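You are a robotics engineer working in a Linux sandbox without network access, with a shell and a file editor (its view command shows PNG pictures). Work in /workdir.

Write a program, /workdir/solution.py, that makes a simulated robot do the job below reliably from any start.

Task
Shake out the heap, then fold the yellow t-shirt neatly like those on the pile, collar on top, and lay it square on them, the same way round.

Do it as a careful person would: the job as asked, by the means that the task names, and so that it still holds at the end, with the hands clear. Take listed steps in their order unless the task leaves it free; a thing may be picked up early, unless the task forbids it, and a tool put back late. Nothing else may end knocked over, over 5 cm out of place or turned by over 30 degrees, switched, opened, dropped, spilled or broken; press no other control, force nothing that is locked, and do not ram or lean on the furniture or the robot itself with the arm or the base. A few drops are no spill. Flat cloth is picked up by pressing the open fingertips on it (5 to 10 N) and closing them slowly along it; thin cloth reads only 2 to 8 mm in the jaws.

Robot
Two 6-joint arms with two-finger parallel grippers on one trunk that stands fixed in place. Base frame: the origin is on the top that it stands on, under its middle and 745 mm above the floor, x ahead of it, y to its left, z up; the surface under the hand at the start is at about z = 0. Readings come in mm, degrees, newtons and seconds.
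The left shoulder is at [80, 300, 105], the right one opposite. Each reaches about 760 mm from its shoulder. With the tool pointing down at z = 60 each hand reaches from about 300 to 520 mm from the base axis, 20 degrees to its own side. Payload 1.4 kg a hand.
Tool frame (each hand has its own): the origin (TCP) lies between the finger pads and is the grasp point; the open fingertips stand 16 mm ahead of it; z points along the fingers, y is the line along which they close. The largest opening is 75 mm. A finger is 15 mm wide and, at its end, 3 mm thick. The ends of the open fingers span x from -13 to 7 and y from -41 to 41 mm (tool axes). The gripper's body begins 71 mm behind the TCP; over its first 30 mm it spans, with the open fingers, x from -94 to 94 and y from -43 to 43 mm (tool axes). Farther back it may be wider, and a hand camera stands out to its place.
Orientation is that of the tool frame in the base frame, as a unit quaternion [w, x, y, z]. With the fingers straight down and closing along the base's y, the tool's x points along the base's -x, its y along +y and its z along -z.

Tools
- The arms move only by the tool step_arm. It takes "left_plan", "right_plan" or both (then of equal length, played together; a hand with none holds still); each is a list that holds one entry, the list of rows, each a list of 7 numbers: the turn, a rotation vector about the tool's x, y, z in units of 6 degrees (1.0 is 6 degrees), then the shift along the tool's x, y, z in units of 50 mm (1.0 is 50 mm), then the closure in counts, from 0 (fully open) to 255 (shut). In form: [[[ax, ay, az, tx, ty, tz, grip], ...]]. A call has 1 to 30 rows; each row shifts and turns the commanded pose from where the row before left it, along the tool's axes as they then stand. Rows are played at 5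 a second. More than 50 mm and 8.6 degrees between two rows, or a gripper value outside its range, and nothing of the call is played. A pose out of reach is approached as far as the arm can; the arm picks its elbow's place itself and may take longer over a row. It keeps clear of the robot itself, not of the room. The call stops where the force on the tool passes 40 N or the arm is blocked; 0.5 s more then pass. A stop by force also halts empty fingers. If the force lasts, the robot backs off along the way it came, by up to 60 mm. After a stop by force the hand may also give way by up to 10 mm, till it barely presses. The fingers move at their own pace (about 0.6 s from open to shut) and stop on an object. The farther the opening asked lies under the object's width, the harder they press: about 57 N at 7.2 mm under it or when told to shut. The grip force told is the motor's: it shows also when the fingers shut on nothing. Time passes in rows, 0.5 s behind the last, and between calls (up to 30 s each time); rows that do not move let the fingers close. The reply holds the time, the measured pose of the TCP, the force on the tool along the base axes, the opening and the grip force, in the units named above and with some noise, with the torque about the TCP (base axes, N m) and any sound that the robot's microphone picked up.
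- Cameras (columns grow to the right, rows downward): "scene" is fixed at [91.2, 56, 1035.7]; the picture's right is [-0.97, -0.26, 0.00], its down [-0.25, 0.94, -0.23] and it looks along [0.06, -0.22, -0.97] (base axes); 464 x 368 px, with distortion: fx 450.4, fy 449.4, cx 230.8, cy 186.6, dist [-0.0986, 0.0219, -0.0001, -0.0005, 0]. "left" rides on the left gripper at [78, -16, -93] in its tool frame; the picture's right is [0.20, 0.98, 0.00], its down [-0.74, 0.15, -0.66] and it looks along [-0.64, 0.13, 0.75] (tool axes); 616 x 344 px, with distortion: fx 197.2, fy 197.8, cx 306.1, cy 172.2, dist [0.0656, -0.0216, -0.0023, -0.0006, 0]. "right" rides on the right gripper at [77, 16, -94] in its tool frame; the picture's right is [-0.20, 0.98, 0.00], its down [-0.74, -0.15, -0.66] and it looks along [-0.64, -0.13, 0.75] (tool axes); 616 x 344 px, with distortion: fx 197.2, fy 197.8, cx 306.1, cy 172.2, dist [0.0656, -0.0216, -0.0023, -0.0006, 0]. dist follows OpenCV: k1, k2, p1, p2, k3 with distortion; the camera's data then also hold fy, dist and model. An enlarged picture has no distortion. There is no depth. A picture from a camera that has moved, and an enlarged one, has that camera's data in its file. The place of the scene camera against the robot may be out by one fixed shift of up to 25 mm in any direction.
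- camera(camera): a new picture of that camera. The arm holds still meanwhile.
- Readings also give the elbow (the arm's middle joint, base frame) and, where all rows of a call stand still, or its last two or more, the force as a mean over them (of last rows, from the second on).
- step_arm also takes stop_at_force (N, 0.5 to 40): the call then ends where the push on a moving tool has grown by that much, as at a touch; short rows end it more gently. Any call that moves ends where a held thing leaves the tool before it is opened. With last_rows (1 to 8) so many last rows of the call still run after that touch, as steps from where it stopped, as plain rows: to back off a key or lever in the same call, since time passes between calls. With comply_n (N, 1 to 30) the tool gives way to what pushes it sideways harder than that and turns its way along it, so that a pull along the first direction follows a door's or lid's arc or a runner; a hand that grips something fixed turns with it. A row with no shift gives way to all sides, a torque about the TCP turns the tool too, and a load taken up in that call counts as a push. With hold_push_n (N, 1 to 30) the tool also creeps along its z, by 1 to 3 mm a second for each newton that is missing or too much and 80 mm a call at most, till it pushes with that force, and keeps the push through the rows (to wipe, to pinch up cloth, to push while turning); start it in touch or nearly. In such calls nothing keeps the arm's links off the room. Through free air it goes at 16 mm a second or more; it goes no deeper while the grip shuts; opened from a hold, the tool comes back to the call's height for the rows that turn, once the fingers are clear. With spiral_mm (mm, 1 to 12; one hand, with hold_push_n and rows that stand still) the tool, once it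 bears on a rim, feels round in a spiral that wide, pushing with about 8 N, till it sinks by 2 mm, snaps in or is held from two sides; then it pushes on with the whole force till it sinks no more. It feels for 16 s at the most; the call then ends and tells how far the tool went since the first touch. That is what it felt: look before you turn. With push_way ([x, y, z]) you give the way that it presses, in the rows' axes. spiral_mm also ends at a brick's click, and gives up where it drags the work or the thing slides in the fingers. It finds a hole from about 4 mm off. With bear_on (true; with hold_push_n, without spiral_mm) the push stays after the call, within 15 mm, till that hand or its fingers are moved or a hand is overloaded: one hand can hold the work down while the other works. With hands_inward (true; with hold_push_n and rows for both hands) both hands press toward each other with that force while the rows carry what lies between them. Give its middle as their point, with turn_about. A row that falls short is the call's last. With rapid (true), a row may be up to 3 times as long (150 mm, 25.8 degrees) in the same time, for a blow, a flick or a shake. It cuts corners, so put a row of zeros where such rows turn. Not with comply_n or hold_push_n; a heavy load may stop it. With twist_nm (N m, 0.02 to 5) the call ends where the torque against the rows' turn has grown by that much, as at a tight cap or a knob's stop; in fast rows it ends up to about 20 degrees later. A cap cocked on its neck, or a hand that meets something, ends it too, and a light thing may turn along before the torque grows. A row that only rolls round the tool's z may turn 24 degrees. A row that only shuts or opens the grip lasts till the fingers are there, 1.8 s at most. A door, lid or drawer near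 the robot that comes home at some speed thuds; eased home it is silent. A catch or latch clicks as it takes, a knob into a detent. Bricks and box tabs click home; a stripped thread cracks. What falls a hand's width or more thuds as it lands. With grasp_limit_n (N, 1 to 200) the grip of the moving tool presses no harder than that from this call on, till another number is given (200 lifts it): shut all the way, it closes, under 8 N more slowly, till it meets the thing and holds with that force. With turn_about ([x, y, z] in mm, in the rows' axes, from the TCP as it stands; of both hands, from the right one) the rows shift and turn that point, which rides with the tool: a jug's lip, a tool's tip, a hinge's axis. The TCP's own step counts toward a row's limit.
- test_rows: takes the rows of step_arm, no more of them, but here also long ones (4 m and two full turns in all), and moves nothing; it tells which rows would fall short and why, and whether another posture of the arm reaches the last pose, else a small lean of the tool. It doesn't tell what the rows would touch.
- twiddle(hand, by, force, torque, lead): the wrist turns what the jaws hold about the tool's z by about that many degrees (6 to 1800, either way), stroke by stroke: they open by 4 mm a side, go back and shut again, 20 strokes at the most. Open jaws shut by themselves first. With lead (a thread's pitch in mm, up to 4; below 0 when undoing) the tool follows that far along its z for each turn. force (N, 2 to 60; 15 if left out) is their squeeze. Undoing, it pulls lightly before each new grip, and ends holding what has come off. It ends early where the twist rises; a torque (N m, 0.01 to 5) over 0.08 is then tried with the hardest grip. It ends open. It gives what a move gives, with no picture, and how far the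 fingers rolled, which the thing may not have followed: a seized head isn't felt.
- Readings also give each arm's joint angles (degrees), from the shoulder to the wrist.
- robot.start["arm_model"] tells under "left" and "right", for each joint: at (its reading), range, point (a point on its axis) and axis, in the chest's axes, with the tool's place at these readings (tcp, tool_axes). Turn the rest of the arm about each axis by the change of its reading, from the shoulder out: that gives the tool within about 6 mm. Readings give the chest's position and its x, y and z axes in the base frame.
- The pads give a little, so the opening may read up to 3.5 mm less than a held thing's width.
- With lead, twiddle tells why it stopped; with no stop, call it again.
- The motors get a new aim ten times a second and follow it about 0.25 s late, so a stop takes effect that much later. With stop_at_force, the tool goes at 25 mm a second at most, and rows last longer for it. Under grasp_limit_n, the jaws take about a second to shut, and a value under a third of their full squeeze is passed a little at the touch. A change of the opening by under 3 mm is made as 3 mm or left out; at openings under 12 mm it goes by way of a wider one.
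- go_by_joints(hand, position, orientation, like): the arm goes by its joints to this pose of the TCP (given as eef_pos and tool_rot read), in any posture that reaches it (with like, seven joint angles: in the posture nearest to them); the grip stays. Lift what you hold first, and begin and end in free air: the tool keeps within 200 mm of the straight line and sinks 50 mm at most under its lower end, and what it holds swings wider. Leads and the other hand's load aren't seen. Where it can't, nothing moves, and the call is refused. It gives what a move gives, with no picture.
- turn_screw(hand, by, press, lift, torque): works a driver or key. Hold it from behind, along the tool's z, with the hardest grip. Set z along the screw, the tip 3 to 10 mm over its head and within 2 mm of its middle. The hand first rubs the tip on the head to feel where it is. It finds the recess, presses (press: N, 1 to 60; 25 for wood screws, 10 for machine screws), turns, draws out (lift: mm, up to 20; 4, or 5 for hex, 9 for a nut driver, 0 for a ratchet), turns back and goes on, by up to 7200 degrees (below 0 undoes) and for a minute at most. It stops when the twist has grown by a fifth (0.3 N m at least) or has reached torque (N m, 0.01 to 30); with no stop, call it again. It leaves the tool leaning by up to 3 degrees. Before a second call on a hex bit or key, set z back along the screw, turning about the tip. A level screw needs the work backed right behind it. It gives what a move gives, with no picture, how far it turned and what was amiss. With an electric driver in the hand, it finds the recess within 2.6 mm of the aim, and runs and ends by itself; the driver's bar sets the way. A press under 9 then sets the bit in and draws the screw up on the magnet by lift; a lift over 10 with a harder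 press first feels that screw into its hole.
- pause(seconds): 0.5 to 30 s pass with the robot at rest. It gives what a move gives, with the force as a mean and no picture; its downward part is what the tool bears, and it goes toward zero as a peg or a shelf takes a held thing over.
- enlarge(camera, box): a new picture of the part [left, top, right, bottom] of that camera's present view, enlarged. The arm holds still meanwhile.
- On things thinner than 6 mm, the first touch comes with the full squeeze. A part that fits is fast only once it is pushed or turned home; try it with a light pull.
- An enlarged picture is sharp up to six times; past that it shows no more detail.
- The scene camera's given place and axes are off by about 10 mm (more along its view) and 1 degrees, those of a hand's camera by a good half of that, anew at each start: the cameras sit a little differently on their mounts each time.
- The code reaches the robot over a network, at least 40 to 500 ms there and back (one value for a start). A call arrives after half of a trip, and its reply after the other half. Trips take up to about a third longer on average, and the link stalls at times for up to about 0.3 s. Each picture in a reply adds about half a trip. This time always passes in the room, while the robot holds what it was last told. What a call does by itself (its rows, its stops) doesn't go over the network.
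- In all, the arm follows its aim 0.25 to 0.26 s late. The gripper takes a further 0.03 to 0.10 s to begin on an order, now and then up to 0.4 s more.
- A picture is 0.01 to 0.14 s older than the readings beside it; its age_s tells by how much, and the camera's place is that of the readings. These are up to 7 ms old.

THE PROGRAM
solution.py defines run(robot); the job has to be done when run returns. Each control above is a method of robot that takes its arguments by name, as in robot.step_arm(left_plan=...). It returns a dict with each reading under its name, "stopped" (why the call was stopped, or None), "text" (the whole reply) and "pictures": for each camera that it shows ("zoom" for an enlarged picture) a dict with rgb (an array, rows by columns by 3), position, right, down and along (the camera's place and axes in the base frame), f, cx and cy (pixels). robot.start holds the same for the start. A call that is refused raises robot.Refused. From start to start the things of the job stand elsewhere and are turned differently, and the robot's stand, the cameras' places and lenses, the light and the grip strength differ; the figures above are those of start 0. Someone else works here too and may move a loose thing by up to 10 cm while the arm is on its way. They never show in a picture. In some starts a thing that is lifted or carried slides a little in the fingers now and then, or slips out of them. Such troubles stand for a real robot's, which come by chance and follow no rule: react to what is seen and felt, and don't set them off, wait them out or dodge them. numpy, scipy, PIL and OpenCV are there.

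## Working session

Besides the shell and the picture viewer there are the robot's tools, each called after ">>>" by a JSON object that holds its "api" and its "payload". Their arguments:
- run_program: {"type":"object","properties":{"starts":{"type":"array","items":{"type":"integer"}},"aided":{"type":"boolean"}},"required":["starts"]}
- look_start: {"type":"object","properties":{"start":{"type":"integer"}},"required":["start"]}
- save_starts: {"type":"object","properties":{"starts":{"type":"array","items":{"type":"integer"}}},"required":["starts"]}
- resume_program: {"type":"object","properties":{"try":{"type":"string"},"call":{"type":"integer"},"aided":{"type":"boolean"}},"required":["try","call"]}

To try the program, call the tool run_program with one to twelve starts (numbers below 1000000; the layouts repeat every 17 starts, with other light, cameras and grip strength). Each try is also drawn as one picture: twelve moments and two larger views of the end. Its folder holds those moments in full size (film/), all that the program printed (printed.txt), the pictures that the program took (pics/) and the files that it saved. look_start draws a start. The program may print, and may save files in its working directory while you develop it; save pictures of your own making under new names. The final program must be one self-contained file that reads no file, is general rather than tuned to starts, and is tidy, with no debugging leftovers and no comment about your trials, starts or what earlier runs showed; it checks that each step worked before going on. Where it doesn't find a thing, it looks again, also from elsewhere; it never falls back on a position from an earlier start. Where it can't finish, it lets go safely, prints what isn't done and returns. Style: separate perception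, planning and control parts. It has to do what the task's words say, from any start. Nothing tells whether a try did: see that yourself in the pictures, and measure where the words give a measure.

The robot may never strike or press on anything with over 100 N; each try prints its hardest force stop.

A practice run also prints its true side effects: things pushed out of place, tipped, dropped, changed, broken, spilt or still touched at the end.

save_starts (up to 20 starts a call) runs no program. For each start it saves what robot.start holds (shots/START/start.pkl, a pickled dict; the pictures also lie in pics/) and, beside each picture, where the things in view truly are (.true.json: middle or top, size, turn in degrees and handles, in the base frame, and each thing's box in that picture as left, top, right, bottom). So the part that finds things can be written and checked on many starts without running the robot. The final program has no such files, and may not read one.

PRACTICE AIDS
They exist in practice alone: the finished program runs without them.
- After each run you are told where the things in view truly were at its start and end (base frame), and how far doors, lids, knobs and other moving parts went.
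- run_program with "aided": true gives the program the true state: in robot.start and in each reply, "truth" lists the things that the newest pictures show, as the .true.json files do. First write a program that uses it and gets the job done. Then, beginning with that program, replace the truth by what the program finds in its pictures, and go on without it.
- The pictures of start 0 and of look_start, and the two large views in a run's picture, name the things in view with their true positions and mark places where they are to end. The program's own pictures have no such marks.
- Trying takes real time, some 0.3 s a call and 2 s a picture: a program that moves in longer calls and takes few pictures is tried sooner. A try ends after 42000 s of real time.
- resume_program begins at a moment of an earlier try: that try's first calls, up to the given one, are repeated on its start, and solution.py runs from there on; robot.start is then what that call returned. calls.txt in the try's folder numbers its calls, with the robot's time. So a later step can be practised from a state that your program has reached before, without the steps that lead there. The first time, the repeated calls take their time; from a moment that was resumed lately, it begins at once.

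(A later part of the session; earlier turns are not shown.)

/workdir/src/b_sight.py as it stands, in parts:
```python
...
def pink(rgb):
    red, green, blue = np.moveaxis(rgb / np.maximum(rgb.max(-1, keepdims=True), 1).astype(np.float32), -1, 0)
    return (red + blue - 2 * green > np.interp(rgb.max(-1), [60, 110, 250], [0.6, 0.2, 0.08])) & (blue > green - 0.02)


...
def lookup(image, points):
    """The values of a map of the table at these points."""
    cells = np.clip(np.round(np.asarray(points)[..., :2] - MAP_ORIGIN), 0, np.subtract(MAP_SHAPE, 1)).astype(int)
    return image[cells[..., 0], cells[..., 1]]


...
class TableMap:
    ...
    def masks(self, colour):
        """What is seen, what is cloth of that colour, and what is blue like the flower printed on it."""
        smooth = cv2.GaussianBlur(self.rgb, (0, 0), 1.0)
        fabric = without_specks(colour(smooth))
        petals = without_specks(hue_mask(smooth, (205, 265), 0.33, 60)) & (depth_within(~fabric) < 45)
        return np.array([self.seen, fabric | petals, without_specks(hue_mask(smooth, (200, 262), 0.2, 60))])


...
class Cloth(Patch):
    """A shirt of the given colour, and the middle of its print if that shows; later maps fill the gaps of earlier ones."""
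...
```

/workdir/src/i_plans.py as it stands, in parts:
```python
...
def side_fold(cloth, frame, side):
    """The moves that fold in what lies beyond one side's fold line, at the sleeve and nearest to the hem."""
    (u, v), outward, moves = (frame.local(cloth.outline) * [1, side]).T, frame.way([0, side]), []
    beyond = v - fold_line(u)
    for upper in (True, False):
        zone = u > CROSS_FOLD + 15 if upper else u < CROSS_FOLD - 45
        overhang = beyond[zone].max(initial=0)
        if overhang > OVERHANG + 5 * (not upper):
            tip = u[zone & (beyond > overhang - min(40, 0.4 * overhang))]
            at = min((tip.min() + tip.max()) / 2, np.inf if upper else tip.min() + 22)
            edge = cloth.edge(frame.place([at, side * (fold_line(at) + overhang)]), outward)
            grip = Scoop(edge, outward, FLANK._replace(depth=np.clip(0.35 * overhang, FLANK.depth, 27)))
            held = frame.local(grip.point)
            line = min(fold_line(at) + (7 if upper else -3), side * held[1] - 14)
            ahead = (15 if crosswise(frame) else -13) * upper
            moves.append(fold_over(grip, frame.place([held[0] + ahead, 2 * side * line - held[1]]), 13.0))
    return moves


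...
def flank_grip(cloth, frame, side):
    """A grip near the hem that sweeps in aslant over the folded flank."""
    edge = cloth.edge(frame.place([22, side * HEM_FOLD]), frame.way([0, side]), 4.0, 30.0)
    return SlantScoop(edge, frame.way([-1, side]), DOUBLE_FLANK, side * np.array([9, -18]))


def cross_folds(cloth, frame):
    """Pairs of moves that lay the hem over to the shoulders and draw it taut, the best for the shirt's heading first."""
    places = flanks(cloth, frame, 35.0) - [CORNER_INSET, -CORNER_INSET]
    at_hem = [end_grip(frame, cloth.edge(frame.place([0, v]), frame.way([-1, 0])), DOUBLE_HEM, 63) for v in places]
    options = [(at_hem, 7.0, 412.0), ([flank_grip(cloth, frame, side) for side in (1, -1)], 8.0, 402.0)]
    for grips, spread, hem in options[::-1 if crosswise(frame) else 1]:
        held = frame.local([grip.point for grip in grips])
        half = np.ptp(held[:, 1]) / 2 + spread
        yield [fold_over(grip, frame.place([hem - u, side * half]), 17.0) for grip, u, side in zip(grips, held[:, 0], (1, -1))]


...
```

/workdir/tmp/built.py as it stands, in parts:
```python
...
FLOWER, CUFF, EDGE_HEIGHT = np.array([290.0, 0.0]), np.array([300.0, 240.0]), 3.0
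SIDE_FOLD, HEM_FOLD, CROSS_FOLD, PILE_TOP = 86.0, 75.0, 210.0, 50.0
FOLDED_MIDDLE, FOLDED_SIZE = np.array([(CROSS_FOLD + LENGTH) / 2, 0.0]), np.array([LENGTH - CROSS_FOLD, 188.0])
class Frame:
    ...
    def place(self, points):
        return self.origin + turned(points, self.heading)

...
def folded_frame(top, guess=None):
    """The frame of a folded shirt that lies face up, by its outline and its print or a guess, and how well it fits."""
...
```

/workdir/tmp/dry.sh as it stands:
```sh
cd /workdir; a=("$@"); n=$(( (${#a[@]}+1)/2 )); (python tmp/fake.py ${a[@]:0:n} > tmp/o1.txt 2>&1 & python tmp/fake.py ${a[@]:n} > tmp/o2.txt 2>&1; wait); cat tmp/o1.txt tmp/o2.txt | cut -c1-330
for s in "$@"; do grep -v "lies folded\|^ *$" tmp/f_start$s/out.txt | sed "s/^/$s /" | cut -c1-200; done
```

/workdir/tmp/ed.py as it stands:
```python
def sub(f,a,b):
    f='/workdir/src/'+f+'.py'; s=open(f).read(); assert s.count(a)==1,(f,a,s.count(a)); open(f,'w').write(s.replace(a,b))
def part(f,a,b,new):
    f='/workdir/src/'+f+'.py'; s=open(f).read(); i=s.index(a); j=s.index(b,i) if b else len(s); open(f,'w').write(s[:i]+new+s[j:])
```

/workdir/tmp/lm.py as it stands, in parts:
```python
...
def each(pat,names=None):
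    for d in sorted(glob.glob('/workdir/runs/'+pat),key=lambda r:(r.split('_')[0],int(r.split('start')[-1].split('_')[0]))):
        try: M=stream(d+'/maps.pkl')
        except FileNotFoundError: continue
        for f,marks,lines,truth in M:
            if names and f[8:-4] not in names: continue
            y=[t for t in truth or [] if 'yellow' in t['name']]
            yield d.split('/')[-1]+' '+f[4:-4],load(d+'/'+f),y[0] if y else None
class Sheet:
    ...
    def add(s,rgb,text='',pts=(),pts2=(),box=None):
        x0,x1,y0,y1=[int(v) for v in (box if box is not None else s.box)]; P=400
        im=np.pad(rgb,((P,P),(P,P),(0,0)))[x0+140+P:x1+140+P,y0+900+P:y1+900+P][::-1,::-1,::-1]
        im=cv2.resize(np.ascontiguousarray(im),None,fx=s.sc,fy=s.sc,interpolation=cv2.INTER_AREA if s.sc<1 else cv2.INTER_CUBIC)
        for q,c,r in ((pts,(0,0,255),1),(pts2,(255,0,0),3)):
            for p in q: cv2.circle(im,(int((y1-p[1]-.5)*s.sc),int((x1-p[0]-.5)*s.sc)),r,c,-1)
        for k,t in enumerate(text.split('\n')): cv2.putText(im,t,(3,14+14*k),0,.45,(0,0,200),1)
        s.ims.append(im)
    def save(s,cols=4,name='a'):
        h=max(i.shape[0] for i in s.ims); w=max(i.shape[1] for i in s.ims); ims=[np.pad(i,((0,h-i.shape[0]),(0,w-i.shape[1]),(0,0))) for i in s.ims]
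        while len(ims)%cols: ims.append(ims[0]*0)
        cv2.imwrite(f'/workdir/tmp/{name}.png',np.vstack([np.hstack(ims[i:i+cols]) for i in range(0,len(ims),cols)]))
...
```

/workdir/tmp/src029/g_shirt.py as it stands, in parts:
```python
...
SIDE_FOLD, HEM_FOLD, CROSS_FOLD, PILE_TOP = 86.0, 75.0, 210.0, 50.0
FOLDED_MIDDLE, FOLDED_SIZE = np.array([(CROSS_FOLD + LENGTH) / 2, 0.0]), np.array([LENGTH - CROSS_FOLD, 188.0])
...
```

View /workdir/tmp/a.png

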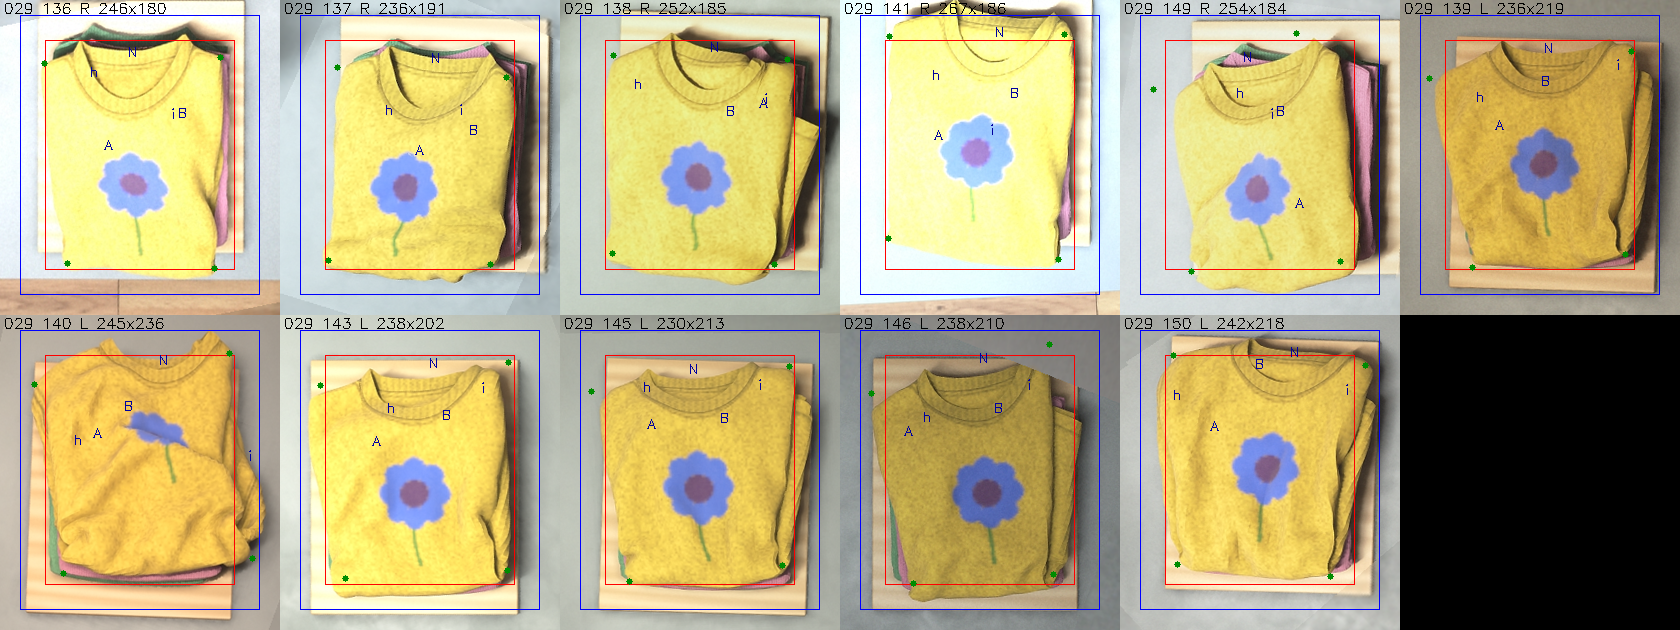

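```bash
cd /workdir/tmp; cat > e36.py <<'E'
from ed import *
sub('g_shirt','SIDE_FOLD, HEM_FOLD, CROSS_FOLD, PILE_TOP = 86.0, 75.0, 210.0, 50.0','SIDE_FOLD, HEM_FOLD, CROSS_FOLD, PILE_TOP = 85.0, 67.0, 210.0, 50.0')
sub('i_plans','(7 if upper else -3)','(5 if upper else -3)')
sub('i_plans','options = [(at_hem, 7.0, 412.0), ([flank_grip(cloth, frame, side) for side in (1, -1)], 8.0, 402.0)]','options = [(at_hem, 4.0, 422.0), ([flank_grip(cloth, frame, side) for side in (1, -1)], 4.0, 409.0)]')
E
python e36.py; grep -n "^# pile\|^# margins\|^# goal" ../runs/029_start1*/log.txt | cut -c1-260; cat maps.py lm.py
```

```text
../runs/029_start136/log.txt:7:# pile at [ 392.1 -523. ] 20803.0 [ 388.1 -592.2]
../runs/029_start136/log.txt:56:# pile [ 354.3 -629.5] -164.0 0.97 37642.0 [289.4  -0.1] [('t-s', 237.0, -42.0, 73.0), ('pin', 345.0, -627.0, 105.0), ('gre', 335.0, -640.0, 102.0), ('oar', 341.0, -633.0, 103.0)]
../runs/029_start136/log.txt:311:# pile [ 346.3 -629.9] -165.6 0.97 36372.0 [289.6  -0.4] [('t-s', 410.0, -3.0, 47.0), ('pin', 345.0, -627.0, 105.0), ('gre', 335.0, -640.0, 102.0), ('oar', 341.0, -633.0, 103.0)]
../runs/029_start136/log.txt:312:# goal [ 365.1 -229.1] -184.0
../runs/029_start136/log.txt:325:# pile [ 391.2 -231.9] -178.0 0.99 36958.0 [286.8   1.4] [('t-s', 410.0, -3.0, 47.0), ('pin', 392.0, -231.0, 91.0), ('gre', 382.0, -236.0, 89.0), ('oar', 387.0, -237.0, 90.0)]
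../runs/029_start136/log.txt:352:# margins [16.  -7.5 10.   5.5] [292.8   6.8] [('t-s', 407.0, -233.0, 93.0), ('pin', 392.0, -231.0, 91.0), ('gre', 382.0, -236.0, 89.0), ('oar', 387.0, -237.0, 90.0)]
../runs/029_start137/log.txt:7:# pile at [ 400.2 -510.4] 32923.0 [ 395.8 -591. ]
../runs/029_start137/log.txt:42:# pile [ 382.2 -618.7] -158.9 0.97 37240.0 [289.2  -0.2] [('t-s', 217.0, -106.0, 73.0), ('pin', 385.0, -597.0, 109.0), ('gre', 376.0, -607.0, 106.0), ('oar', 382.0, -603.0, 108.0)]
../runs/029_start137/log.txt:312:# pile [ 382.7 -597.8] -161.6 0.97 36747.0 [289.7   0.4] [('t-s', 413.0, -22.0, 59.0), ('pin', 385.0, -597.0, 109.0), ('gre', 376.0, -607.0, 106.0), ('oar', 382.0, -603.0, 108.0)]
../runs/029_start137/log.txt:313:# goal [ 365.1 -260.1] -184.0
../runs/029_start137/log.txt:326:# pile [ 396.5 -264. ] -175.5 0.98 37446.0 [288.9   0.8] [('t-s', 413.0, -22.0, 59.0), ('pin', 399.0, -263.0, 94.0), ('gre', 386.0, -271.0, 92.0), ('oar', 394.0, -269.0, 93.0)]
../runs/029_start137/log.txt:354:# margins [18.2  4.8 -2.4  5.5] [289.2  15.2] [('t-s', 424.0, -263.0, 93.0), ('pin', 399.0, -263.0, 94.0), ('gre', 386.0, -271.0, 92.0), ('oar', 394.0, -269.0, 93.0)]
../runs/029_start138/log.txt:7:# pile at [ 335.4 -419. ] 31177.0 [ 308.2 -527.8]
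../runs/029_start138/log.txt:44:# pile [ 312.5 -534.6] 159.0 0.96 35977.0 [288.7   0.3] [('t-s', 227.0, -41.0, 73.0), ('pin', 316.0, -535.0, 67.0), ('gre', 307.0, -540.0, 65.0), ('oar', 310.0, -538.0, 66.0)]
../runs/029_start138/log.txt:374:# pile [ 317.8 -541. ] 157.1 0.96 35783.0 [289.    0.7] [('t-s', 448.0, 6.0, 41.0), ('pin', 316.0, -535.0, 67.0), ('gre', 307.0, -540.0, 65.0), ('oar', 310.0, -538.0, 66.0)]
../runs/029_start138/log.txt:375:# goal [ 365.1 -234.1] 176.0
../runs/029_start138/log.txt:387:# pile [ 361.1 -240. ] 171.0 0.99 36883.0 [287.4   1.3] [('t-s', 448.0, 6.0, 41.0), ('pin', 359.0, -235.0, 82.0), ('gre', 349.0, -232.0, 79.0), ('oar', 353.0, -240.0, 81.0)]
../runs/029_start138/log.txt:414:# margins [15.7  1.4 12.9  1.4] [303.   -0.4] [('t-s', 372.0, -232.0, 92.0), ('pin', 359.0, -235.0, 82.0), ('gre', 349.0, -232.0, 79.0), ('oar', 353.0, -240.0, 81.0)]
../runs/029_start139/log.txt:7:# pile at [229.5 547.5] 16902.0 [133.1 531.2]
../runs/029_start139/log.txt:45:# pile [ 85.8 535. ] -4.8 0.96 35824.0 [294.4   0.5] [('t-s', 270.0, 39.0, 73.0), ('pin', 94.0, 536.0, -92.0), ('gre', 104.0, 537.0, -95.0), ('oar', 100.0, 540.0, -93.0)]
../runs/029_start139/log.txt:347:# pile [ 97.1 539.6] -3.1 0.95 34979.0 [293.9   0.2] [('t-s', 316.0, -99.0, 52.0), ('pin', 94.0, 536.0, -92.0), ('gre', 104.0, 537.0, -95.0), ('oar', 100.0, 540.0, -93.0)]
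../runs/029_start139/log.txt:348:# goal [414.9 142.1] -4.0
../runs/029_start139/log.txt:361:# pile [413.3 156.4] -1.2 0.97 35994.0 [291.1   1.4] [('t-s', 316.0, -99.0, 52.0), ('pin', 411.0, 158.0, -91.0), ('gre', 420.0, 161.0, -94.0), ('oar', 415.0, 164.0, -92.0)]
../runs/029_start139/log.txt:391:# margins [10.8 20.1  4.8 16.7] [312.2  -2.5] [('t-s', 405.0, 159.0, 85.0), ('pin', 411.0, 158.0, -91.0), ('gre', 420.0, 161.0, -94.0), ('oar', 415.0, 164.0, -92.0)]
../runs/029_start140/log.txt:7:# pile at [187.5 571.5] 17936.0 [ 89.  553.2]
../runs/029_start140/log.txt:52:# pile [ 78.6 566.6] -0.7 0.95 33561.0 [293.8   2.7] [('t-s', 233.0, 14.0, 73.0), ('pin', 76.0, 579.0, -92.0), ('gre', 86.0, 580.0, -95.0), ('oar', 81.0, 583.0, -93.0)]
../runs/029_start140/log.txt:504:# pile [ 92.2 571.6] -2.9 0.9 34284.0 [292.    0.5] [('t-s', 298.0, -101.0, 53.0), ('pin', 76.0, 579.0, -92.0), ('gre', 86.0, 580.0, -95.0), ('oar', 81.0, 583.0, -93.0)]
../runs/029_start140/log.txt:505:# goal [414.9 135.1] -4.0
../runs/029_start140/log.txt:518:# pile [418.3 144.9] -1.9 0.96 35832.0 [292.7   0.7] [('t-s', 298.0, -101.0, 53.0), ('pin', 409.0, 144.0, -91.0), ('gre', 415.0, 148.0, -93.0), ('oar', 403.0, 152.0, -92.0)]
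../runs/029_start140/log.txt:547:# margins [ 4.3 35.6 19.4 18.4] False [('t-s', 402.0, 139.0, 95.0), ('pin', 409.0, 144.0, -91.0), ('gre', 415.0, 148.0, -93.0), ('oar', 403.0, 152.0, -92.0)]
../runs/029_start141/log.txt:7:# pile at [ 322.3 -445.6] 37570.0 [ 311.6 -502.5]
../runs/029_start141/log.txt:56:# pile [ 284.6 -490.7] 179.9 0.97 36592.0 [288.6  -0. ] [('t-s', 187.0, 80.0, 73.0), ('pin', 309.0, -489.0, 89.0), ('gre', 299.0, -491.0, 86.0), ('oar', 303.0, -493.0, 88.0)]
../runs/029_start141/log.txt:328:# pile [ 301.9 -489.3] 178.1 0.97 36507.0 [289.4  -0. ] [('t-s', 454.0, 3.0, 42.0), ('pin', 309.0, -489.0, 89.0), ('gre', 299.0, -491.0, 86.0), ('oar', 303.0, -493.0, 88.0)]
../runs/029_start141/log.txt:329:# goal [ 365.1 -235.1] 176.0
../runs/029_start141/log.txt:341:# pile [ 355.  -238.9] 176.3 0.74 28095.0 [285.5   1.1] [('t-s', 454.0, 3.0, 42.0), ('pin', 365.0, -238.0, 87.0), ('gre', 354.0, -239.0, 85.0), ('oar', 359.0, -244.0, 86.0)]
../runs/029_start141/log.txt:371:# margins [10.4  4.6 32.1 -0.9] False [('t-s', 369.0, -240.0, 91.0), ('pin', 365.0, -238.0, 87.0), ('gre', 354.0, -239.0, 85.0), ('oar', 359.0, -244.0, 86.0)]
../runs/029_start142/log.txt:7:# pile at [267.  517.1] 27749.0 [188.2 569.3]
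../runs/029_start142/log.txt:40:# pile [170.6 565.2] 31.5 0.98 37175.0 [294.2   0.4] [('t-s', 320.0, 35.0, 73.0), ('pin', 183.0, 564.0, -59.0), ('gre', 188.0, 569.0, -61.0), ('oar', 185.0, 571.0, -60.0)]
../runs/029_start142/log.txt:735:# pile [163.6 566.3] 32.9 0.96 35415.0 [295.    0.5] [('t-s', 306.0, -103.0, 57.0), ('pin', 183.0, 564.0, -59.0), ('gre', 188.0, 569.0, -61.0), ('oar', 185.0, 571.0, -60.0)]
../runs/029_start142/log.txt:736:# goal [414.7 155.5] 8.874450433459003
../runs/029_start142/log.txt:751:# pile [419.9 167.2] 15.9 0.99 36363.0 [289.5   1.2] [('t-s', 306.0, -103.0, 57.0), ('pin', 417.0, 155.0, -76.0), ('gre', 426.0, 169.0, -78.0), ('oar', 420.0, 162.0, -77.0)]
../runs/029_start143/log.txt:7:# pile at [230.2 547. ] 44822.0 [203.5 706.5]
../runs/029_start143/log.txt:40:# pile [133.2 694.9] 17.9 0.84 37890.0 [289.9   2.6] [('t-s', 325.0, 90.0, 73.0), ('pin', 172.0, 663.0, -69.0), ('gre', 181.0, 672.0, -72.0), ('oar', 175.0, 670.0, -70.0)]
../runs/029_start143/log.txt:401:# pile [151.7 676.9] 21.6 0.98 37291.0 [289.4   0.8] [('t-s', 331.0, -104.0, 46.0), ('pin', 172.0, 663.0, -69.0), ('gre', 181.0, 672.0, -72.0), ('oar', 175.0, 670.0, -70.0)]
../runs/029_start143/log.txt:402:# goal [415.  139.6] -2.419229628052733
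../runs/029_start143/log.txt:416:# pile [412.1 142.8] 3.3 0.99 36929.0 [289.7   2.1] [('t-s', 331.0, -104.0, 46.0), ('pin', 423.0, 134.0, -88.0), ('gre', 433.0, 140.0, -90.0), ('oar', 428.0, 140.0, -89.0)]
../runs/029_start143/log.txt:447:# margins [ 6.4  7.8 15.6 10.9] [311.3  -3.4] [('t-s', 416.0, 132.0, 88.0), ('pin', 423.0, 134.0, -88.0), ('gre', 433.0, 140.0, -90.0), ('oar', 428.0, 140.0, -89.0)]
../runs/029_start145/log.txt:7:# pile at [204.6 562.9] 21733.0 [ 94.4 590.1]
../runs/029_start145/log.txt:48:# pile [ 58.3 591.5] -14.7 0.94 34678.0 [293.7  -0.3] [('t-s', 258.0, 33.0, 73.0), ('pin', 55.0, 583.0, -104.0), ('gre', 64.0, 583.0, -107.0), ('oar', 61.0, 586.0, -106.0)]
../runs/029_start145/log.txt:334:# pile [ 54.8 589.9] -15.6 0.97 36050.0 [293.2   0.3] [('t-s', 312.0, -102.0, 56.0), ('pin', 55.0, 583.0, -104.0), ('gre', 64.0, 583.0, -107.0), ('oar', 61.0, 586.0, -106.0)]
../runs/029_start145/log.txt:335:# goal [414.9 133.1] -4.0
../runs/029_start145/log.txt:348:# pile [422.9 138.7] -2.3 0.98 36397.0 [291.5   1.3] [('t-s', 312.0, -102.0, 56.0), ('pin', 426.0, 141.0, -92.0), ('gre', 435.0, 143.0, -94.0), ('oar', 430.0, 146.0, -93.0)]
../runs/029_start145/log.txt:379:# margins [ 8.  19.1  0.5 12.1] [310.2   3.9] [('t-s', 420.0, 142.0, 89.0), ('pin', 426.0, 141.0, -92.0), ('gre', 435.0, 143.0, -94.0), ('oar', 430.0, 147.0, -93.0)]
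../runs/029_start146/log.txt:7:# pile at [139.2 589.4] 41146.0 [ 63.3 646.9]
../runs/029_start146/log.txt:45:# pile [ 67.1 618.7] 0.1 0.87 39557.0 [286.2   1.1] [('t-s', 233.0, 32.0, 73.0), ('pin', 96.0, 604.0, -92.0), ('gre', 106.0, 605.0, -94.0), ('oar', 101.0, 608.0, -93.0)]
../runs/029_start146/log.txt:448:# pile [ 71.8 603.4] -0.0 0.97 37772.0 [289.2   1. ] [('t-s', 323.0, -109.0, 46.0), ('pin', 96.0, 604.0, -92.0), ('gre', 106.0, 605.0, -94.0), ('oar', 101.0, 608.0, -93.0)]
../runs/029_start146/log.txt:449:# goal [414.9 131.1] -4.0
../runs/029_start146/log.txt:466:# pile [416. 131.] -1.6 0.99 36196.0 [289.8   1.2] [('t-s', 323.0, -109.0, 46.0), ('pin', 429.0, 126.0, -93.0), ('gre', 438.0, 127.0, -95.0), ('oar', 433.0, 132.0, -94.0)]
../runs/029_start146/log.txt:500:# margins [ 6.4 15.4  9.6 11.5] [314.4 -11.2] [('t-s', 424.0, 129.0, 91.0), ('pin', 429.0, 126.0, -93.0), ('gre', 438.0, 127.0, -95.0), ('oar', 433.0, 132.0, -94.0)]
../runs/029_start149/log.txt:7:# pile at [ 402.8 -453.9] 26689.0 [ 407.4 -546.8]
../runs/029_start149/log.txt:54:# pile [ 424.3 -603.1] 153.9 1.0 36342.0 [286.6   0.1] [('t-s', 180.0, -20.0, 73.0), ('pin', 403.0, -598.0, 60.0), ('gre', 395.0, -601.0, 58.0), ('oar', 396.0, -599.0, 59.0)]
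../runs/029_start149/log.txt:323:# pile [ 422.8 -589.1] 153.3 0.96 35666.0 [286.8  -0.4] [('t-s', 460.0, -15.0, 52.0), ('pin', 403.0, -598.0, 60.0), ('gre', 395.0, -601.0, 58.0), ('oar', 396.0, -599.0, 59.0)]
../runs/029_start149/log.txt:324:# goal [ 365.1 -229.1] 176.0
../runs/029_start149/log.txt:337:# pile [ 383.1 -223.2] 171.1 0.99 37952.0 [288.3   1.2] [('t-s', 460.0, -15.0, 52.0), ('pin', 376.0, -232.0, 79.0), ('gre', 366.0, -231.0, 76.0), ('oar', 370.0, -237.0, 77.0)]
../runs/029_start149/log.txt:371:# margins [22.9 -5.4  8.6  3. ] [292.9  13.2] [('t-s', 401.0, -240.0, 96.0), ('pin', 376.0, -232.0, 79.0), ('gre', 366.0, -231.0, 76.0), ('oar', 370.0, -237.0, 77.0)]
../runs/029_start150/log.txt:7:# pile at [246.8 534.8] 10953.0 [120.6 579.7]
../runs/029_start150/log.txt:43:# pile [ 74.3 578. ] -1.8 0.98 36724.0 [288.5   2.3] [('t-s', 235.0, 43.0, 73.0), ('pin', 68.0, 576.0, -90.0), ('gre', 78.0, 579.0, -93.0), ('oar', 73.0, 580.0, -91.0)]
../runs/029_start150/log.txt:315:# pile [ 71.2 573.6] 1.1 0.97 36333.0 [289.    1.4] [('t-s', 305.0, -95.0, 45.0), ('pin', 68.0, 576.0, -90.0), ('gre', 78.0, 579.0, -93.0), ('oar', 73.0, 580.0, -91.0)]
../runs/029_start150/log.txt:316:# goal [414.9 147.1] -4.0
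../runs/029_start150/log.txt:330:# pile [426.  173.8] -1.1 0.99 37187.0 [289.    1.6] [('t-s', 305.0, -95.0, 45.0), ('pin', 420.0, 171.0, -91.0), ('gre', 430.0, 173.0, -94.0), ('oar', 424.0, 177.0, -93.0)]
../runs/029_start150/log.txt:360:# margins [ 6.3 25.6 15.6 10.2] [320.5  -7.9] [('t-s', 423.0, 171.0, 90.0), ('pin', 420.0, 171.0, -91.0), ('gre', 430.0, 173.0, -94.0), ('oar', 424.0, 177.0, -93.0)]
# maps.py RUNGLOB [namepattern] [cols] [scale] [x0 x1 y0 y1]
import sys,glob,fnmatch; sys.path.insert(0,'/workdir/src')
from b_sight import *
from dev import stream
a=sys.argv; pats=(a[2] if len(a)>2 else '*').split(','); cols=int(a[3]) if len(a)>3 else 4; sc=float(a[4]) if len(a)>4 else .5
x0,x1,y0,y1=map(int,a[5:9]) if len(a)>5 else (60,640,-380,380)
ds=[]
for g in a[1].split(','): ds+=sorted(glob.glob('/workdir/tmp/'+g if g[0] in 'fs' else f'/workdir/runs/{g}' + ('' if 'start' in g else '_*')),key=lambda r:int(r.split('start')[-1].split('_')[0]))
def px(p): return (int((y1-p[1])*sc),int((x1-p[0])*sc))
ims=[]
for d in ds:
    try: M=stream(d+'/maps.pkl')
    except FileNotFoundError: continue
    if pats==['last']: M=M[-1:]
    for f,marks,lines,truth in M:
        if pats!=['last'] and not any(fnmatch.fnmatch(f,f'*{p}*') for p in pats): continue
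        im=cv2.imread(d+'/'+f); X=700; Y=480
        im=cv2.resize(im[X-x1:X-x0,Y-y1:Y-y0],None,fx=sc,fy=sc,interpolation=cv2.INTER_AREA if sc<1 else cv2.INTER_CUBIC)
        for l in lines[1:]: cv2.polylines(im,[np.array([px(p) for p in l])],True,(255,0,255),1)
        for p in marks: cv2.circle(im,px(p),2,(0,0,255),-1)
        tx=d.split('start')[-1]+' '+f[4:-4]
        for t in truth or []:
            if 'yellow' in t['name']:
                tx+=f" {t['lies_open']}"
                for p,n in zip(t['own_corners']+[t['neck']],'hiBAN'): u=px(p); cv2.putText(im,n,(u[0]-4,u[1]+4),0,.4,(200,0,0),1)
        cv2.putText(im,tx,(3,14),0,.5,(0,0,255),1); ims.append(im)
while len(ims)%cols: ims.append(ims[0]*0)
cv2.imwrite('/workdir/tmp/a.png',np.vstack([np.hstack(ims[i:i+cols]) for i in range(0,len(ims),cols)]))
import sys,glob,time; sys.path.insert(0,'/workdir/src')
from g_shirt import *
from dev import stream
class T(TableMap):
    def __init__(s): pass
def load(f):
    t=T(); t.rgb=np.zeros(MAP_SHAPE+(3,),np.uint8); t.rgb[120:,420:1380]=cv2.imread(f)[::-1,::-1,::-1]; t.seen=ndimage.binary_closing(t.rgb.max(-1)>0,iterations=2); return t
def each(pat,names=None):
    for d in sorted(glob.glob('/workdir/runs/'+pat),key=lambda r:(r.split('_')[0],int(r.split('start')[-1].split('_')[0]))):
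        try: M=stream(d+'/maps.pkl')
        except FileNotFoundError: continue
        for f,marks,lines,truth in M:
            if names and f[8:-4] not in names: continue
            y=[t for t in truth or [] if 'yellow' in t['name']]
            yield d.split('/')[-1]+' '+f[4:-4],load(d+'/'+f),y[0] if y else None
class Sheet:
    def __init__(s,sc=.5,box=(60,640,-380,380)): s.ims=[]; s.sc=sc; s.box=box
    def add(s,rgb,text='',pts=(),pts2=(),box=None):
        x0,x1,y0,y1=[int(v) for v in (box if box is not None else s.box)]; P=400
        im=np.pad(rgb,((P,P),(P,P),(0,0)))[x0+140+P:x1+140+P,y0+900+P:y1+900+P][::-1,::-1,::-1]
        im=cv2.resize(np.ascontiguousarray(im),None,fx=s.sc,fy=s.sc,interpolation=cv2.INTER_AREA if s.sc<1 else cv2.INTER_CUBIC)
        for q,c,r in ((pts,(0,0,255),1),(pts2,(255,0,0),3)):
            for p in q: cv2.circle(im,(int((y1-p[1]-.5)*s.sc),int((x1-p[0]-.5)*s.sc)),r,c,-1)
        for k,t in enumerate(text.split('\n')): cv2.putText(im,t,(3,14+14*k),0,.45,(0,0,200),1)
        s.ims.append(im)
    def save(s,cols=4,name='a'):
        h=max(i.shape[0] for i in s.ims); w=max(i.shape[1] for i in s.ims); ims=[np.pad(i,((0,h-i.shape[0]),(0,w-i.shape[1]),(0,0))) for i in s.ims]
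        while len(ims)%cols: ims.append(ims[0]*0)
        cv2.imwrite(f'/workdir/tmp/{name}.png',np.vstack([np.hstack(ims[i:i+cols]) for i in range(0,len(ims),cols)]))
import json,pickle
def picture(f):
    p={k:(np.array(v) if isinstance(v,list) else v) for k,v in json.load(open(f[:-4]+'.json')).items()}; p['rgb']=cv2.imread(f)[...,::-1]; return p
def side_of(s): return 1 if s%17 in (3,4,6,7,9,10,14,16) else -1
def synth(points,F,flower=False):
    t=T(); t.rgb=np.full(MAP_SHAPE+(3,),150,np.uint8); t.seen=np.ones(MAP_SHAPE,bool)
    cv2.fillPoly(t.rgb,[(F.place(points)-MAP_ORIGIN)[:,::-1].round().astype(np.int32)],(240,200,50))
    if flower: cv2.circle(t.rgb,tuple(int(v) for v in (F.place(FLOWER)-MAP_ORIGIN)[::-1]),35,(90,110,230),-1)
    return Cloth([t])
np.set_printoptions(precision=1,suppress=True,linewidth=200)
def explain(C,now,paths,every=2):
    from c_reach import joint_angles,tool_axes,linkage,BALL_RADII,JOINT_LIMITS
    n=len(next(iter(paths.values())))
    for k in range(0,n,every):
        o=''; B={}; bad=False
        for h in SIDE:
            p=paths[h][k] if h in paths else now[h]; a,room=joint_angles(h,p[:3],tool_axes(p)); B[h]=linkage(h,a)[2]; d=np.degrees(a); m=np.minimum(d-JOINT_LIMITS[0],JOINT_LIMITS[1]-d)
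            cl=C.clearance(h,B[h]); bad|=min(m.min(),room,cl)<0
            o+=f" {p.round().astype(int).tolist()} j{m.argmin()+1}:{m.min():.0f} rm{room:.0f} cl{cl:.0f} |"
        G=np.linalg.norm(B['left'][:,None]-B['right'],axis=-1)-BALL_RADII[:,None]-BALL_RADII
        if bad or G.min()<23 or k==0 or k>=n-every: print(k,o,round(G.min()),[int(v) for v in np.unravel_index(G.argmin(),G.shape)])
```

```bash
cd /workdir; bash tmp/dry.sh 0 1 2 3 4 5 6 7 8 9 10 11 12 13 14 15 16
```

```text
0 sim 297.0 cpu 20.8 []
1 sim 316.8 cpu 19.4 []
2 sim 285.4 cpu 18.6 []
3 sim 346.4 cpu 26.2 []
4 sim 344.0 cpu 24.0 []
5 sim 308.2 cpu 22.2 []
6 sim 325.4 cpu 21.8 []
7 sim 326.2 cpu 26.1 []
8 sim 297.8 cpu 19.2 []
9 sim 350.0 cpu 25.6 []
10 sim 356.8 cpu 28.2 []
11 sim 318.4 cpu 18.2 []
12 sim 307.0 cpu 19.4 []
13 sim 327.6 cpu 19.2 []
14 sim 346.0 cpu 21.9 []
15 sim 316.2 cpu 35.7 []
16 sim 342.6 cpu 24.1 []
```

```bash
cd /workdir/tmp; cat > p1.py <<'E'
from lm import *
S=Sheet(1.0)
for name,t,y in each('029_start141',['pile','top']):
    col=pink if 'pile' in name else yellow
    m=t.masks(col); c=Cloth([t],col); x,yy=c.centre
    box=(x-170,x+170,yy-150,yy+150)
    S.add(t.rgb,name,c.outline[::6],box=box)
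    S.add(np.stack([m[1],m[2],m[2]],-1).astype(np.uint8)*255,name,box=box)
    print(name,c.area,c.flower, lookup(t.rgb,c.centre+[[60,60],[0,0],[-60,-60],[30,0],[45,0],[90,-70],[-70,70]]).tolist())
S.save(4)
E
python p1.py
```

```text
029_start141 053_pile 16342.0 None [[194, 179, 151], [203, 153, 175], [0, 0, 0], [200, 150, 172], [197, 149, 172], [0, 0, 0], [145, 151, 154]]
029_start141 264_pile 16584.0 None [[178, 166, 141], [225, 169, 194], [0, 0, 0], [224, 168, 194], [222, 169, 189], [0, 0, 0], [160, 165, 166]]
029_start141 275_pile 28095.0 [ 392.9 -242.4] [[255, 238, 255], [254, 250, 254], [253, 223, 250], [167, 206, 255], [166, 206, 255], [253, 236, 254], [255, 229, 255]]
029_start141 297_top 43884.0 [ 360.4 -240.5] [[255, 255, 161], [159, 199, 255], [253, 254, 164], [187, 175, 249], [175, 218, 255], [255, 255, 173], [253, 254, 169]]
```

View /workdir/tmp/a.png

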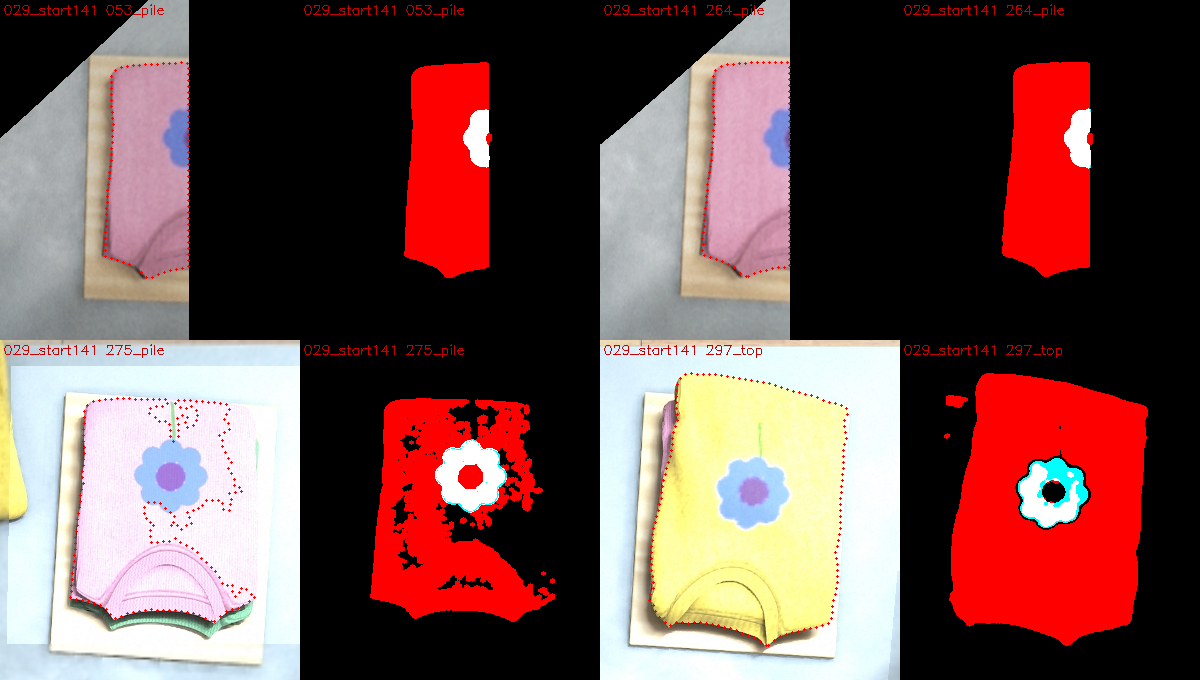

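```bash
cd /workdir/tmp; cat > p2.py <<'E'
from lm import *
def pink2(rgb):
    red, green, blue = np.moveaxis(rgb / np.maximum(rgb.max(-1, keepdims=True), 1).astype(np.float32), -1, 0)
    return (red + blue - 2 * green > np.interp(rgb.max(-1), [60, 110, 244, 253], [0.6, 0.2, 0.085, 0.025])) & (blue > green - 0.02)
for pat in ('026_*','027_*','028_*','029_*'):
  for name,t,y in each(pat,['pile']):
    try:
        a=Cloth([t],pink); 
        if abs(a.centre[1])>380: continue
        b=Cloth([t],pink2)
        fa,fb=folded_frame(a),folded_frame(b)
        print(name,a.area,b.area,round(fa[1],2),round(fb[1],2),fb[0].place(FOLDED_MIDDLE)-fa[0].place(FOLDED_MIDDLE),np.median(t.rgb[a.mask],0))
    except Setback as e: print(name,e)
E
python p2.py
```

```text
026_start0 243_pile the pink shirt is not in view
026_start0 255_pile 37160.0 37162.0 0.99 0.99 [ 0. -0.] [236. 205. 235.]
026_start2 241_pile 34026.0 34026.0 0.96 0.96 [0. 0.] [246. 169. 180.]
026_start3 258_pile 36409.0 36409.0 0.99 0.99 [0. 0.] [198. 129. 144.]
026_start4 240_pile the pink shirt is not in view
026_start4 251_pile 36808.0 36808.0 0.98 0.98 [0. 0.] [234. 183. 211.]
026_start5 273_pile 37855.0 38030.0 0.99 0.99 [ 0.2 -0.5] [253. 214. 239.]
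026_start6 307_pile 36764.0 36765.0 0.99 0.99 [-0.1  0. ] [240. 179. 212.]
026_start7 268_pile the pink shirt is not in view
026_start7 280_pile 36341.0 36341.0 0.97 0.97 [0. 0.] [233. 163. 185.]
026_start8 287_pile the pink shirt is not in view
026_start8 300_pile 36944.0 36944.0 0.98 0.98 [0. 0.] [199. 138. 153.]
026_start9 270_pile the pink shirt is not in view
026_start9 281_pile 37174.0 37174.0 0.98 0.98 [0. 0.] [216. 162. 195.]
026_start11 281_pile 37147.0 37150.0 0.99 0.99 [ 0. -0.] [253. 193. 213.]
026_start14 327_pile the pink shirt is not in view
026_start14 340_pile 35741.0 35741.0 0.97 0.97 [0. 0.] [226. 155. 169.]
027_start7 276_pile the pink shirt is not in view
027_start7 287_pile 36538.0 36538.0 0.97 0.97 [0. 0.] [233. 164. 186.]
027_start9 309_pile the pink shirt is not in view
027_start9 322_pile 37049.0 37049.0 0.98 0.98 [0. 0.] [214. 160. 193.]
027_start14 330_pile the pink shirt is not in view
027_start14 343_pile 35851.0 35851.0 0.96 0.96 [0. 0.] [223. 152. 166.]
027_start16 313_pile the pink shirt is not in view
027_start16 328_pile 36342.0 36342.0 0.99 0.99 [0. 0.] [225. 158. 180.]
027_start20 290_pile 36194.0 36194.0 0.97 0.97 [0. 0.] [234. 164. 182.]
028_start103 292_pile the pink shirt is not in view
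028_start103 307_pile 36142.0 36144.0 0.97 0.97 [0. 0.] [253. 193. 213.]
028_start105 264_pile 36937.0 36937.0 0.99 0.99 [0. 0.] [253. 187. 215.]
028_start106 328_pile the pink shirt is not in view
028_start108 244_pile 35970.0 35970.0 0.98 0.98 [0. 0.] [241. 159. 178.]
028_start109 236_pile the pink shirt is not in view
028_start109 249_pile 35904.0 35904.0 0.97 0.97 [0. 0.] [227. 163. 177.]
028_start111 292_pile the pink shirt is not in view
028_start111 303_pile 36230.0 36230.0 0.98 0.98 [0. 0.] [208. 141. 158.]
028_start112 310_pile the pink shirt is not in view
028_start112 325_pile 37145.0 37145.0 1.0 1.0 [0. 0.] [244. 165. 194.]
028_start114 232_pile the pink shirt is not in view
028_start114 243_pile 36901.0 36901.0 0.99 0.99 [0. 0.] [239. 186. 205.]
028_start115 229_pile the pink shirt is not in view
028_start115 242_pile 35652.0 35652.0 0.98 0.98 [0. 0.] [236. 171. 188.]
028_start116 243_pile the pink shirt is not in view
028_start116 254_pile 36654.0 36654.0 0.98 0.98 [0. 0.] [221. 152. 173.]
028_start117 240_pile 36575.0 37400.0 1.0 1.0 [ 0.  -1.6] [253. 230. 247.]
028_start118 244_pile the pink shirt is not in view
028_start118 258_pile 36078.0 36078.0 0.99 0.99 [0. 0.] [213. 143. 168.]
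029_start136 053_pile the pink shirt is not in view
029_start136 254_pile the pink shirt is not in view
029_start136 266_pile 36958.0 37022.0 0.99 0.99 [ 0.1 -0. ] [253. 216. 250.]
029_start137 039_pile the pink shirt is not in view
029_start137 254_pile the pink shirt is not in view
029_start137 266_pile 37446.0 37467.0 0.98 0.98 [-0. -0.] [244. 184. 217.]
029_start138 307_pile 36883.0 36883.0 0.99 0.99 [0. 0.] [230. 179. 194.]
029_start139 295_pile 35994.0 35994.0 0.97 0.97 [0. 0.] [205. 132. 140.]
029_start140 049_pile the pink shirt is not in view
029_start140 402_pile the pink shirt is not in view
029_start140 414_pile 35832.0 35832.0 0.96 0.96 [0. 0.] [243. 156. 170.]
029_start141 275_pile 28095.0 36926.0 0.74 0.99 [1.5 0. ] [252. 232. 253.]
029_start142 583_pile 36367.0 36367.0 0.99 0.99 [0. 0.] [201. 140. 158.]
029_start143 037_pile the pink shirt is not in view
029_start143 320_pile the pink shirt is not in view
029_start143 333_pile 36929.0 36929.0 0.99 0.99 [0. 0.] [252. 180. 200.]
029_start145 045_pile the pink shirt is not in view
029_start145 274_pile the pink shirt is not in view
029_start145 286_pile 36397.0 36397.0 0.98 0.98 [0. 0.] [225. 153. 169.]
029_start146 042_pile the pink shirt is not in view
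029_start146 358_pile the pink shirt is not in view
029_start146 374_pile 36196.0 36196.0 0.99 0.99 [0. 0.] [171. 117. 136.]
029_start149 051_pile the pink shirt is not in view
029_start149 265_pile the pink shirt is not in view
029_start149 277_pile 37952.0 37953.0 0.99 0.99 [-0.  0.] [235. 185. 210.]
029_start150 040_pile the pink shirt is not in view
029_start150 267_pile the pink shirt is not in view
029_start150 280_pile 37187.0 37187.0 0.99 0.99 [0. 0.] [234. 161. 184.]
```

```bash
cd /workdir/tmp; cat > e37.py <<'E'
from ed import *
sub('b_sight','[60, 110, 250], [0.6, 0.2, 0.08])) & (blue > green - 0.02)','[60, 110, 244, 253], [0.6, 0.2, 0.085, 0.025])) & (blue > green - 0.02)')
sub('b_sight','''    return (red + blue - 2 * green > np.interp(rgb.max(-1), [60, 110, 244, 253], [0.6, 0.2, 0.085, 0.025])) & (blue > green - 0.02)''','''    least = np.interp(rgb.max(-1), [60, 110, 244, 253], [0.6, 0.2, 0.085, 0.025])
    return (red + blue - 2 * green > least) & (blue > green - 0.02)''')
sub('i_plans','(at_hem, 4.0, 422.0)','(at_hem, 4.0, 428.0)')
sub('i_plans','4.0, 409.0)]','4.0, 412.0)]')
E
python e37.py; for d in ../runs/028_start* ../runs/029_start*; do echo $(basename $d) $(grep "^# located\|^# margins" $d/log.txt | awk '{ if ($2=="margins") {printf "|| %s %s %s %s %s %s", $3,$4,$5,$6,$7,$8} else {printf "%s:%s ", $3, $(NF-1)} }'); done | cut -c1-330
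python maps.py 029 'half' 6 0.8 150 600 -280 200
```

```text
028_start103 cuff:0.79 cuff:0.96 hem:0.92 hem:0.92 side:0.87 side:0.97 half:0.96 half:0.86 half:0.98 || [16.7 1.8 12.5 4.8] [296.4 -6.8]
028_start105 cuff:0.76 cuff:0.95 hem:0.95 hem:0.96 sidehang:0.95 side:0.8 tuck:0.81 half:0.71 || [14.1 16.7 8.4 25.3] [317.6 2.
028_start106 cuff:0.34 cuff:0.79 hem:0.5 hem:0.85 hem:0.55 hem:0.58 hem:0.55 hem:0.44 cuff:0.53 hem:0.85 side:0.92 side:0.97 half:0.98
028_start108 cuff:0.57 cuff:0.88 hem:0.64 hem:0.66 sidehang:0.81 side:0.88 half:0.86 || [ 5. 16.5 11.6 23.9] [317.5
028_start109 cuff:0.76 cuff:0.98 hem:0.81 hem:0.83 sidehang:0.85 side:0.93 tuck:0.85 half:0.76 || [ 9.1 8.9 19.3 28.3] [329.
028_start111 cuff:0.67 cuff:0.93 hem:0.89 hem:0.88 sidehang:0.97 rehang:0.94 side:0.94 tuck:0.88 half:0.62 || [11.1 13.9 2. 23.5] [321.4 2.8]
028_start112 cuff:0.78 cuff:0.97 hem:0.92 hem:0.93 sidehang:0.88 rehang:0.87 side:0.93 half:0.81 half:0.93 || [ 8.2 12.5 15.6 7.3] [318.2
028_start114 cuff:0.74 cuff:0.99 hem:0.77 hem:0.77 side:0.87 side:0.93 half:0.86 || [22.3 8.2 17.3 11.4] [306.1 12.3]
028_start115 cuff:0.84 cuff:0.99 hem:0.96 hem:0.96 side:0.96 side:0.97 half:1.0 || [21.1 17.8 15.1 -0.4] [299.2 11.4]
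028_start116 cuff:0.62 cuff:0.92 hem:0.98 hem:0.99 sidehang:0.84 side:0.84 half:0.96 || [ 9.2 30.6 8.7 11. ]
028_start117 cuff:0.77 cuff:0.96 hem:0.9 hem:0.9 side:0.81 side:0.96 half:0.96 || [22.4 20. 8.7 -1.9] [293.9 4.4]
028_start118 cuff:0.76 cuff:0.94 hem:0.91 hem:0.91 sidehang:0.93 side:0.97 half:0.78 || [ 4.6 12.6 18.7 15.5] [320.8
029_start136 cuff:0.68 cuff:0.95 hem:0.95 hem:0.95 side:0.86 side:0.93 tuck:0.96 half:0.97 || [16. -7.5 10. 5.5] [292.8 6.8]
029_start137 cuff:0.78 cuff:0.99 hem:0.85 hem:0.91 side:0.63 side:0.92 half:0.87 || [18.2 4.8 -2.4 5.5] [289.2 15.2]
029_start138 cuff:0.84 cuff:1.0 hem:0.9 flank:0.61 cuff:0.43 cuff:1.0 hem:0.87 side:0.87 side:0.81 half:0.86 || [15.7 1.4 12.9 1.4] [303. -0.4]
029_start139 cuff:0.65 cuff:0.93 hem:0.96 hem:0.96 sidehang:0.7 rehang:0.94 side:0.97 half:0.75 || [10.8 20.1 4.8 16.7] [312.2 -2.5]
029_start140 cuff:0.32 cuff:0.44 cuff:0.39 cuff:0.74 cuff:0.96 hem:0.79 hem:0.77 sidehang:0.87 rehang:0.8 rehang:0.75 rehang:0.8 side:0.77 half:0.77 || [ 4.3 35.6 19.4 18.4] False
029_start141 cuff:0.78 cuff:1.0 hem:0.9 hem:0.92 side:0.89 side:0.8 tuck:0.75 half:0.86 || [10.4 4.6 32.1 -0.9] False [('t-s',
029_start142 cuff:0.8 cuff:0.96 hem:0.75 flank:0.54 cuff:0.33 cuff:0.69 cuff:1.0 hem:0.93 hem:0.58 hem:0.79 cuff:0.67 hem:0.55 hem:0.62 hem:0.66 flank:0.61 cuff:0.51 cuff:0.72 hem:0.9 sidehang:0.76 rehang:0.77 side:0.9 half:0.7
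029_start143 cuff:0.7 cuff:0.95 hem:0.89 hem:0.9 sidehang:0.88 rehang:0.87 side:0.87 side:0.94 half:0.93 half:0.8 || [ 6.4 7.8 15.6 10.9] [311.3
029_start145 cuff:0.78 cuff:0.94 hem:0.75 hem:0.76 sidehang:0.99 rehang:0.87 side:0.99 half:1.0 || [ 8. 19.1 0.5 12.1] [310.2
029_start146 cuff:0.7 cuff:0.93 hem:0.71 hem:0.73 sidehang:0.85 rehang:0.83 rehang:0.66 side:0.94 half:0.89 half:0.99 || [ 6.4 15.4 9.6 11.5] [314.4
029_start149 cuff:0.79 cuff:0.97 hem:0.92 hem:0.84 side:0.83 side:0.92 tuck:0.97 half:0.94 || [22.9 -5.4 8.6 3. ] [292.9
029_start150 cuff:0.56 cuff:0.91 hem:0.97 hem:0.98 sidehang:0.91 side:0.99 half:0.83 || [ 6.3 25.6 15.6 10.2] [320.5
```

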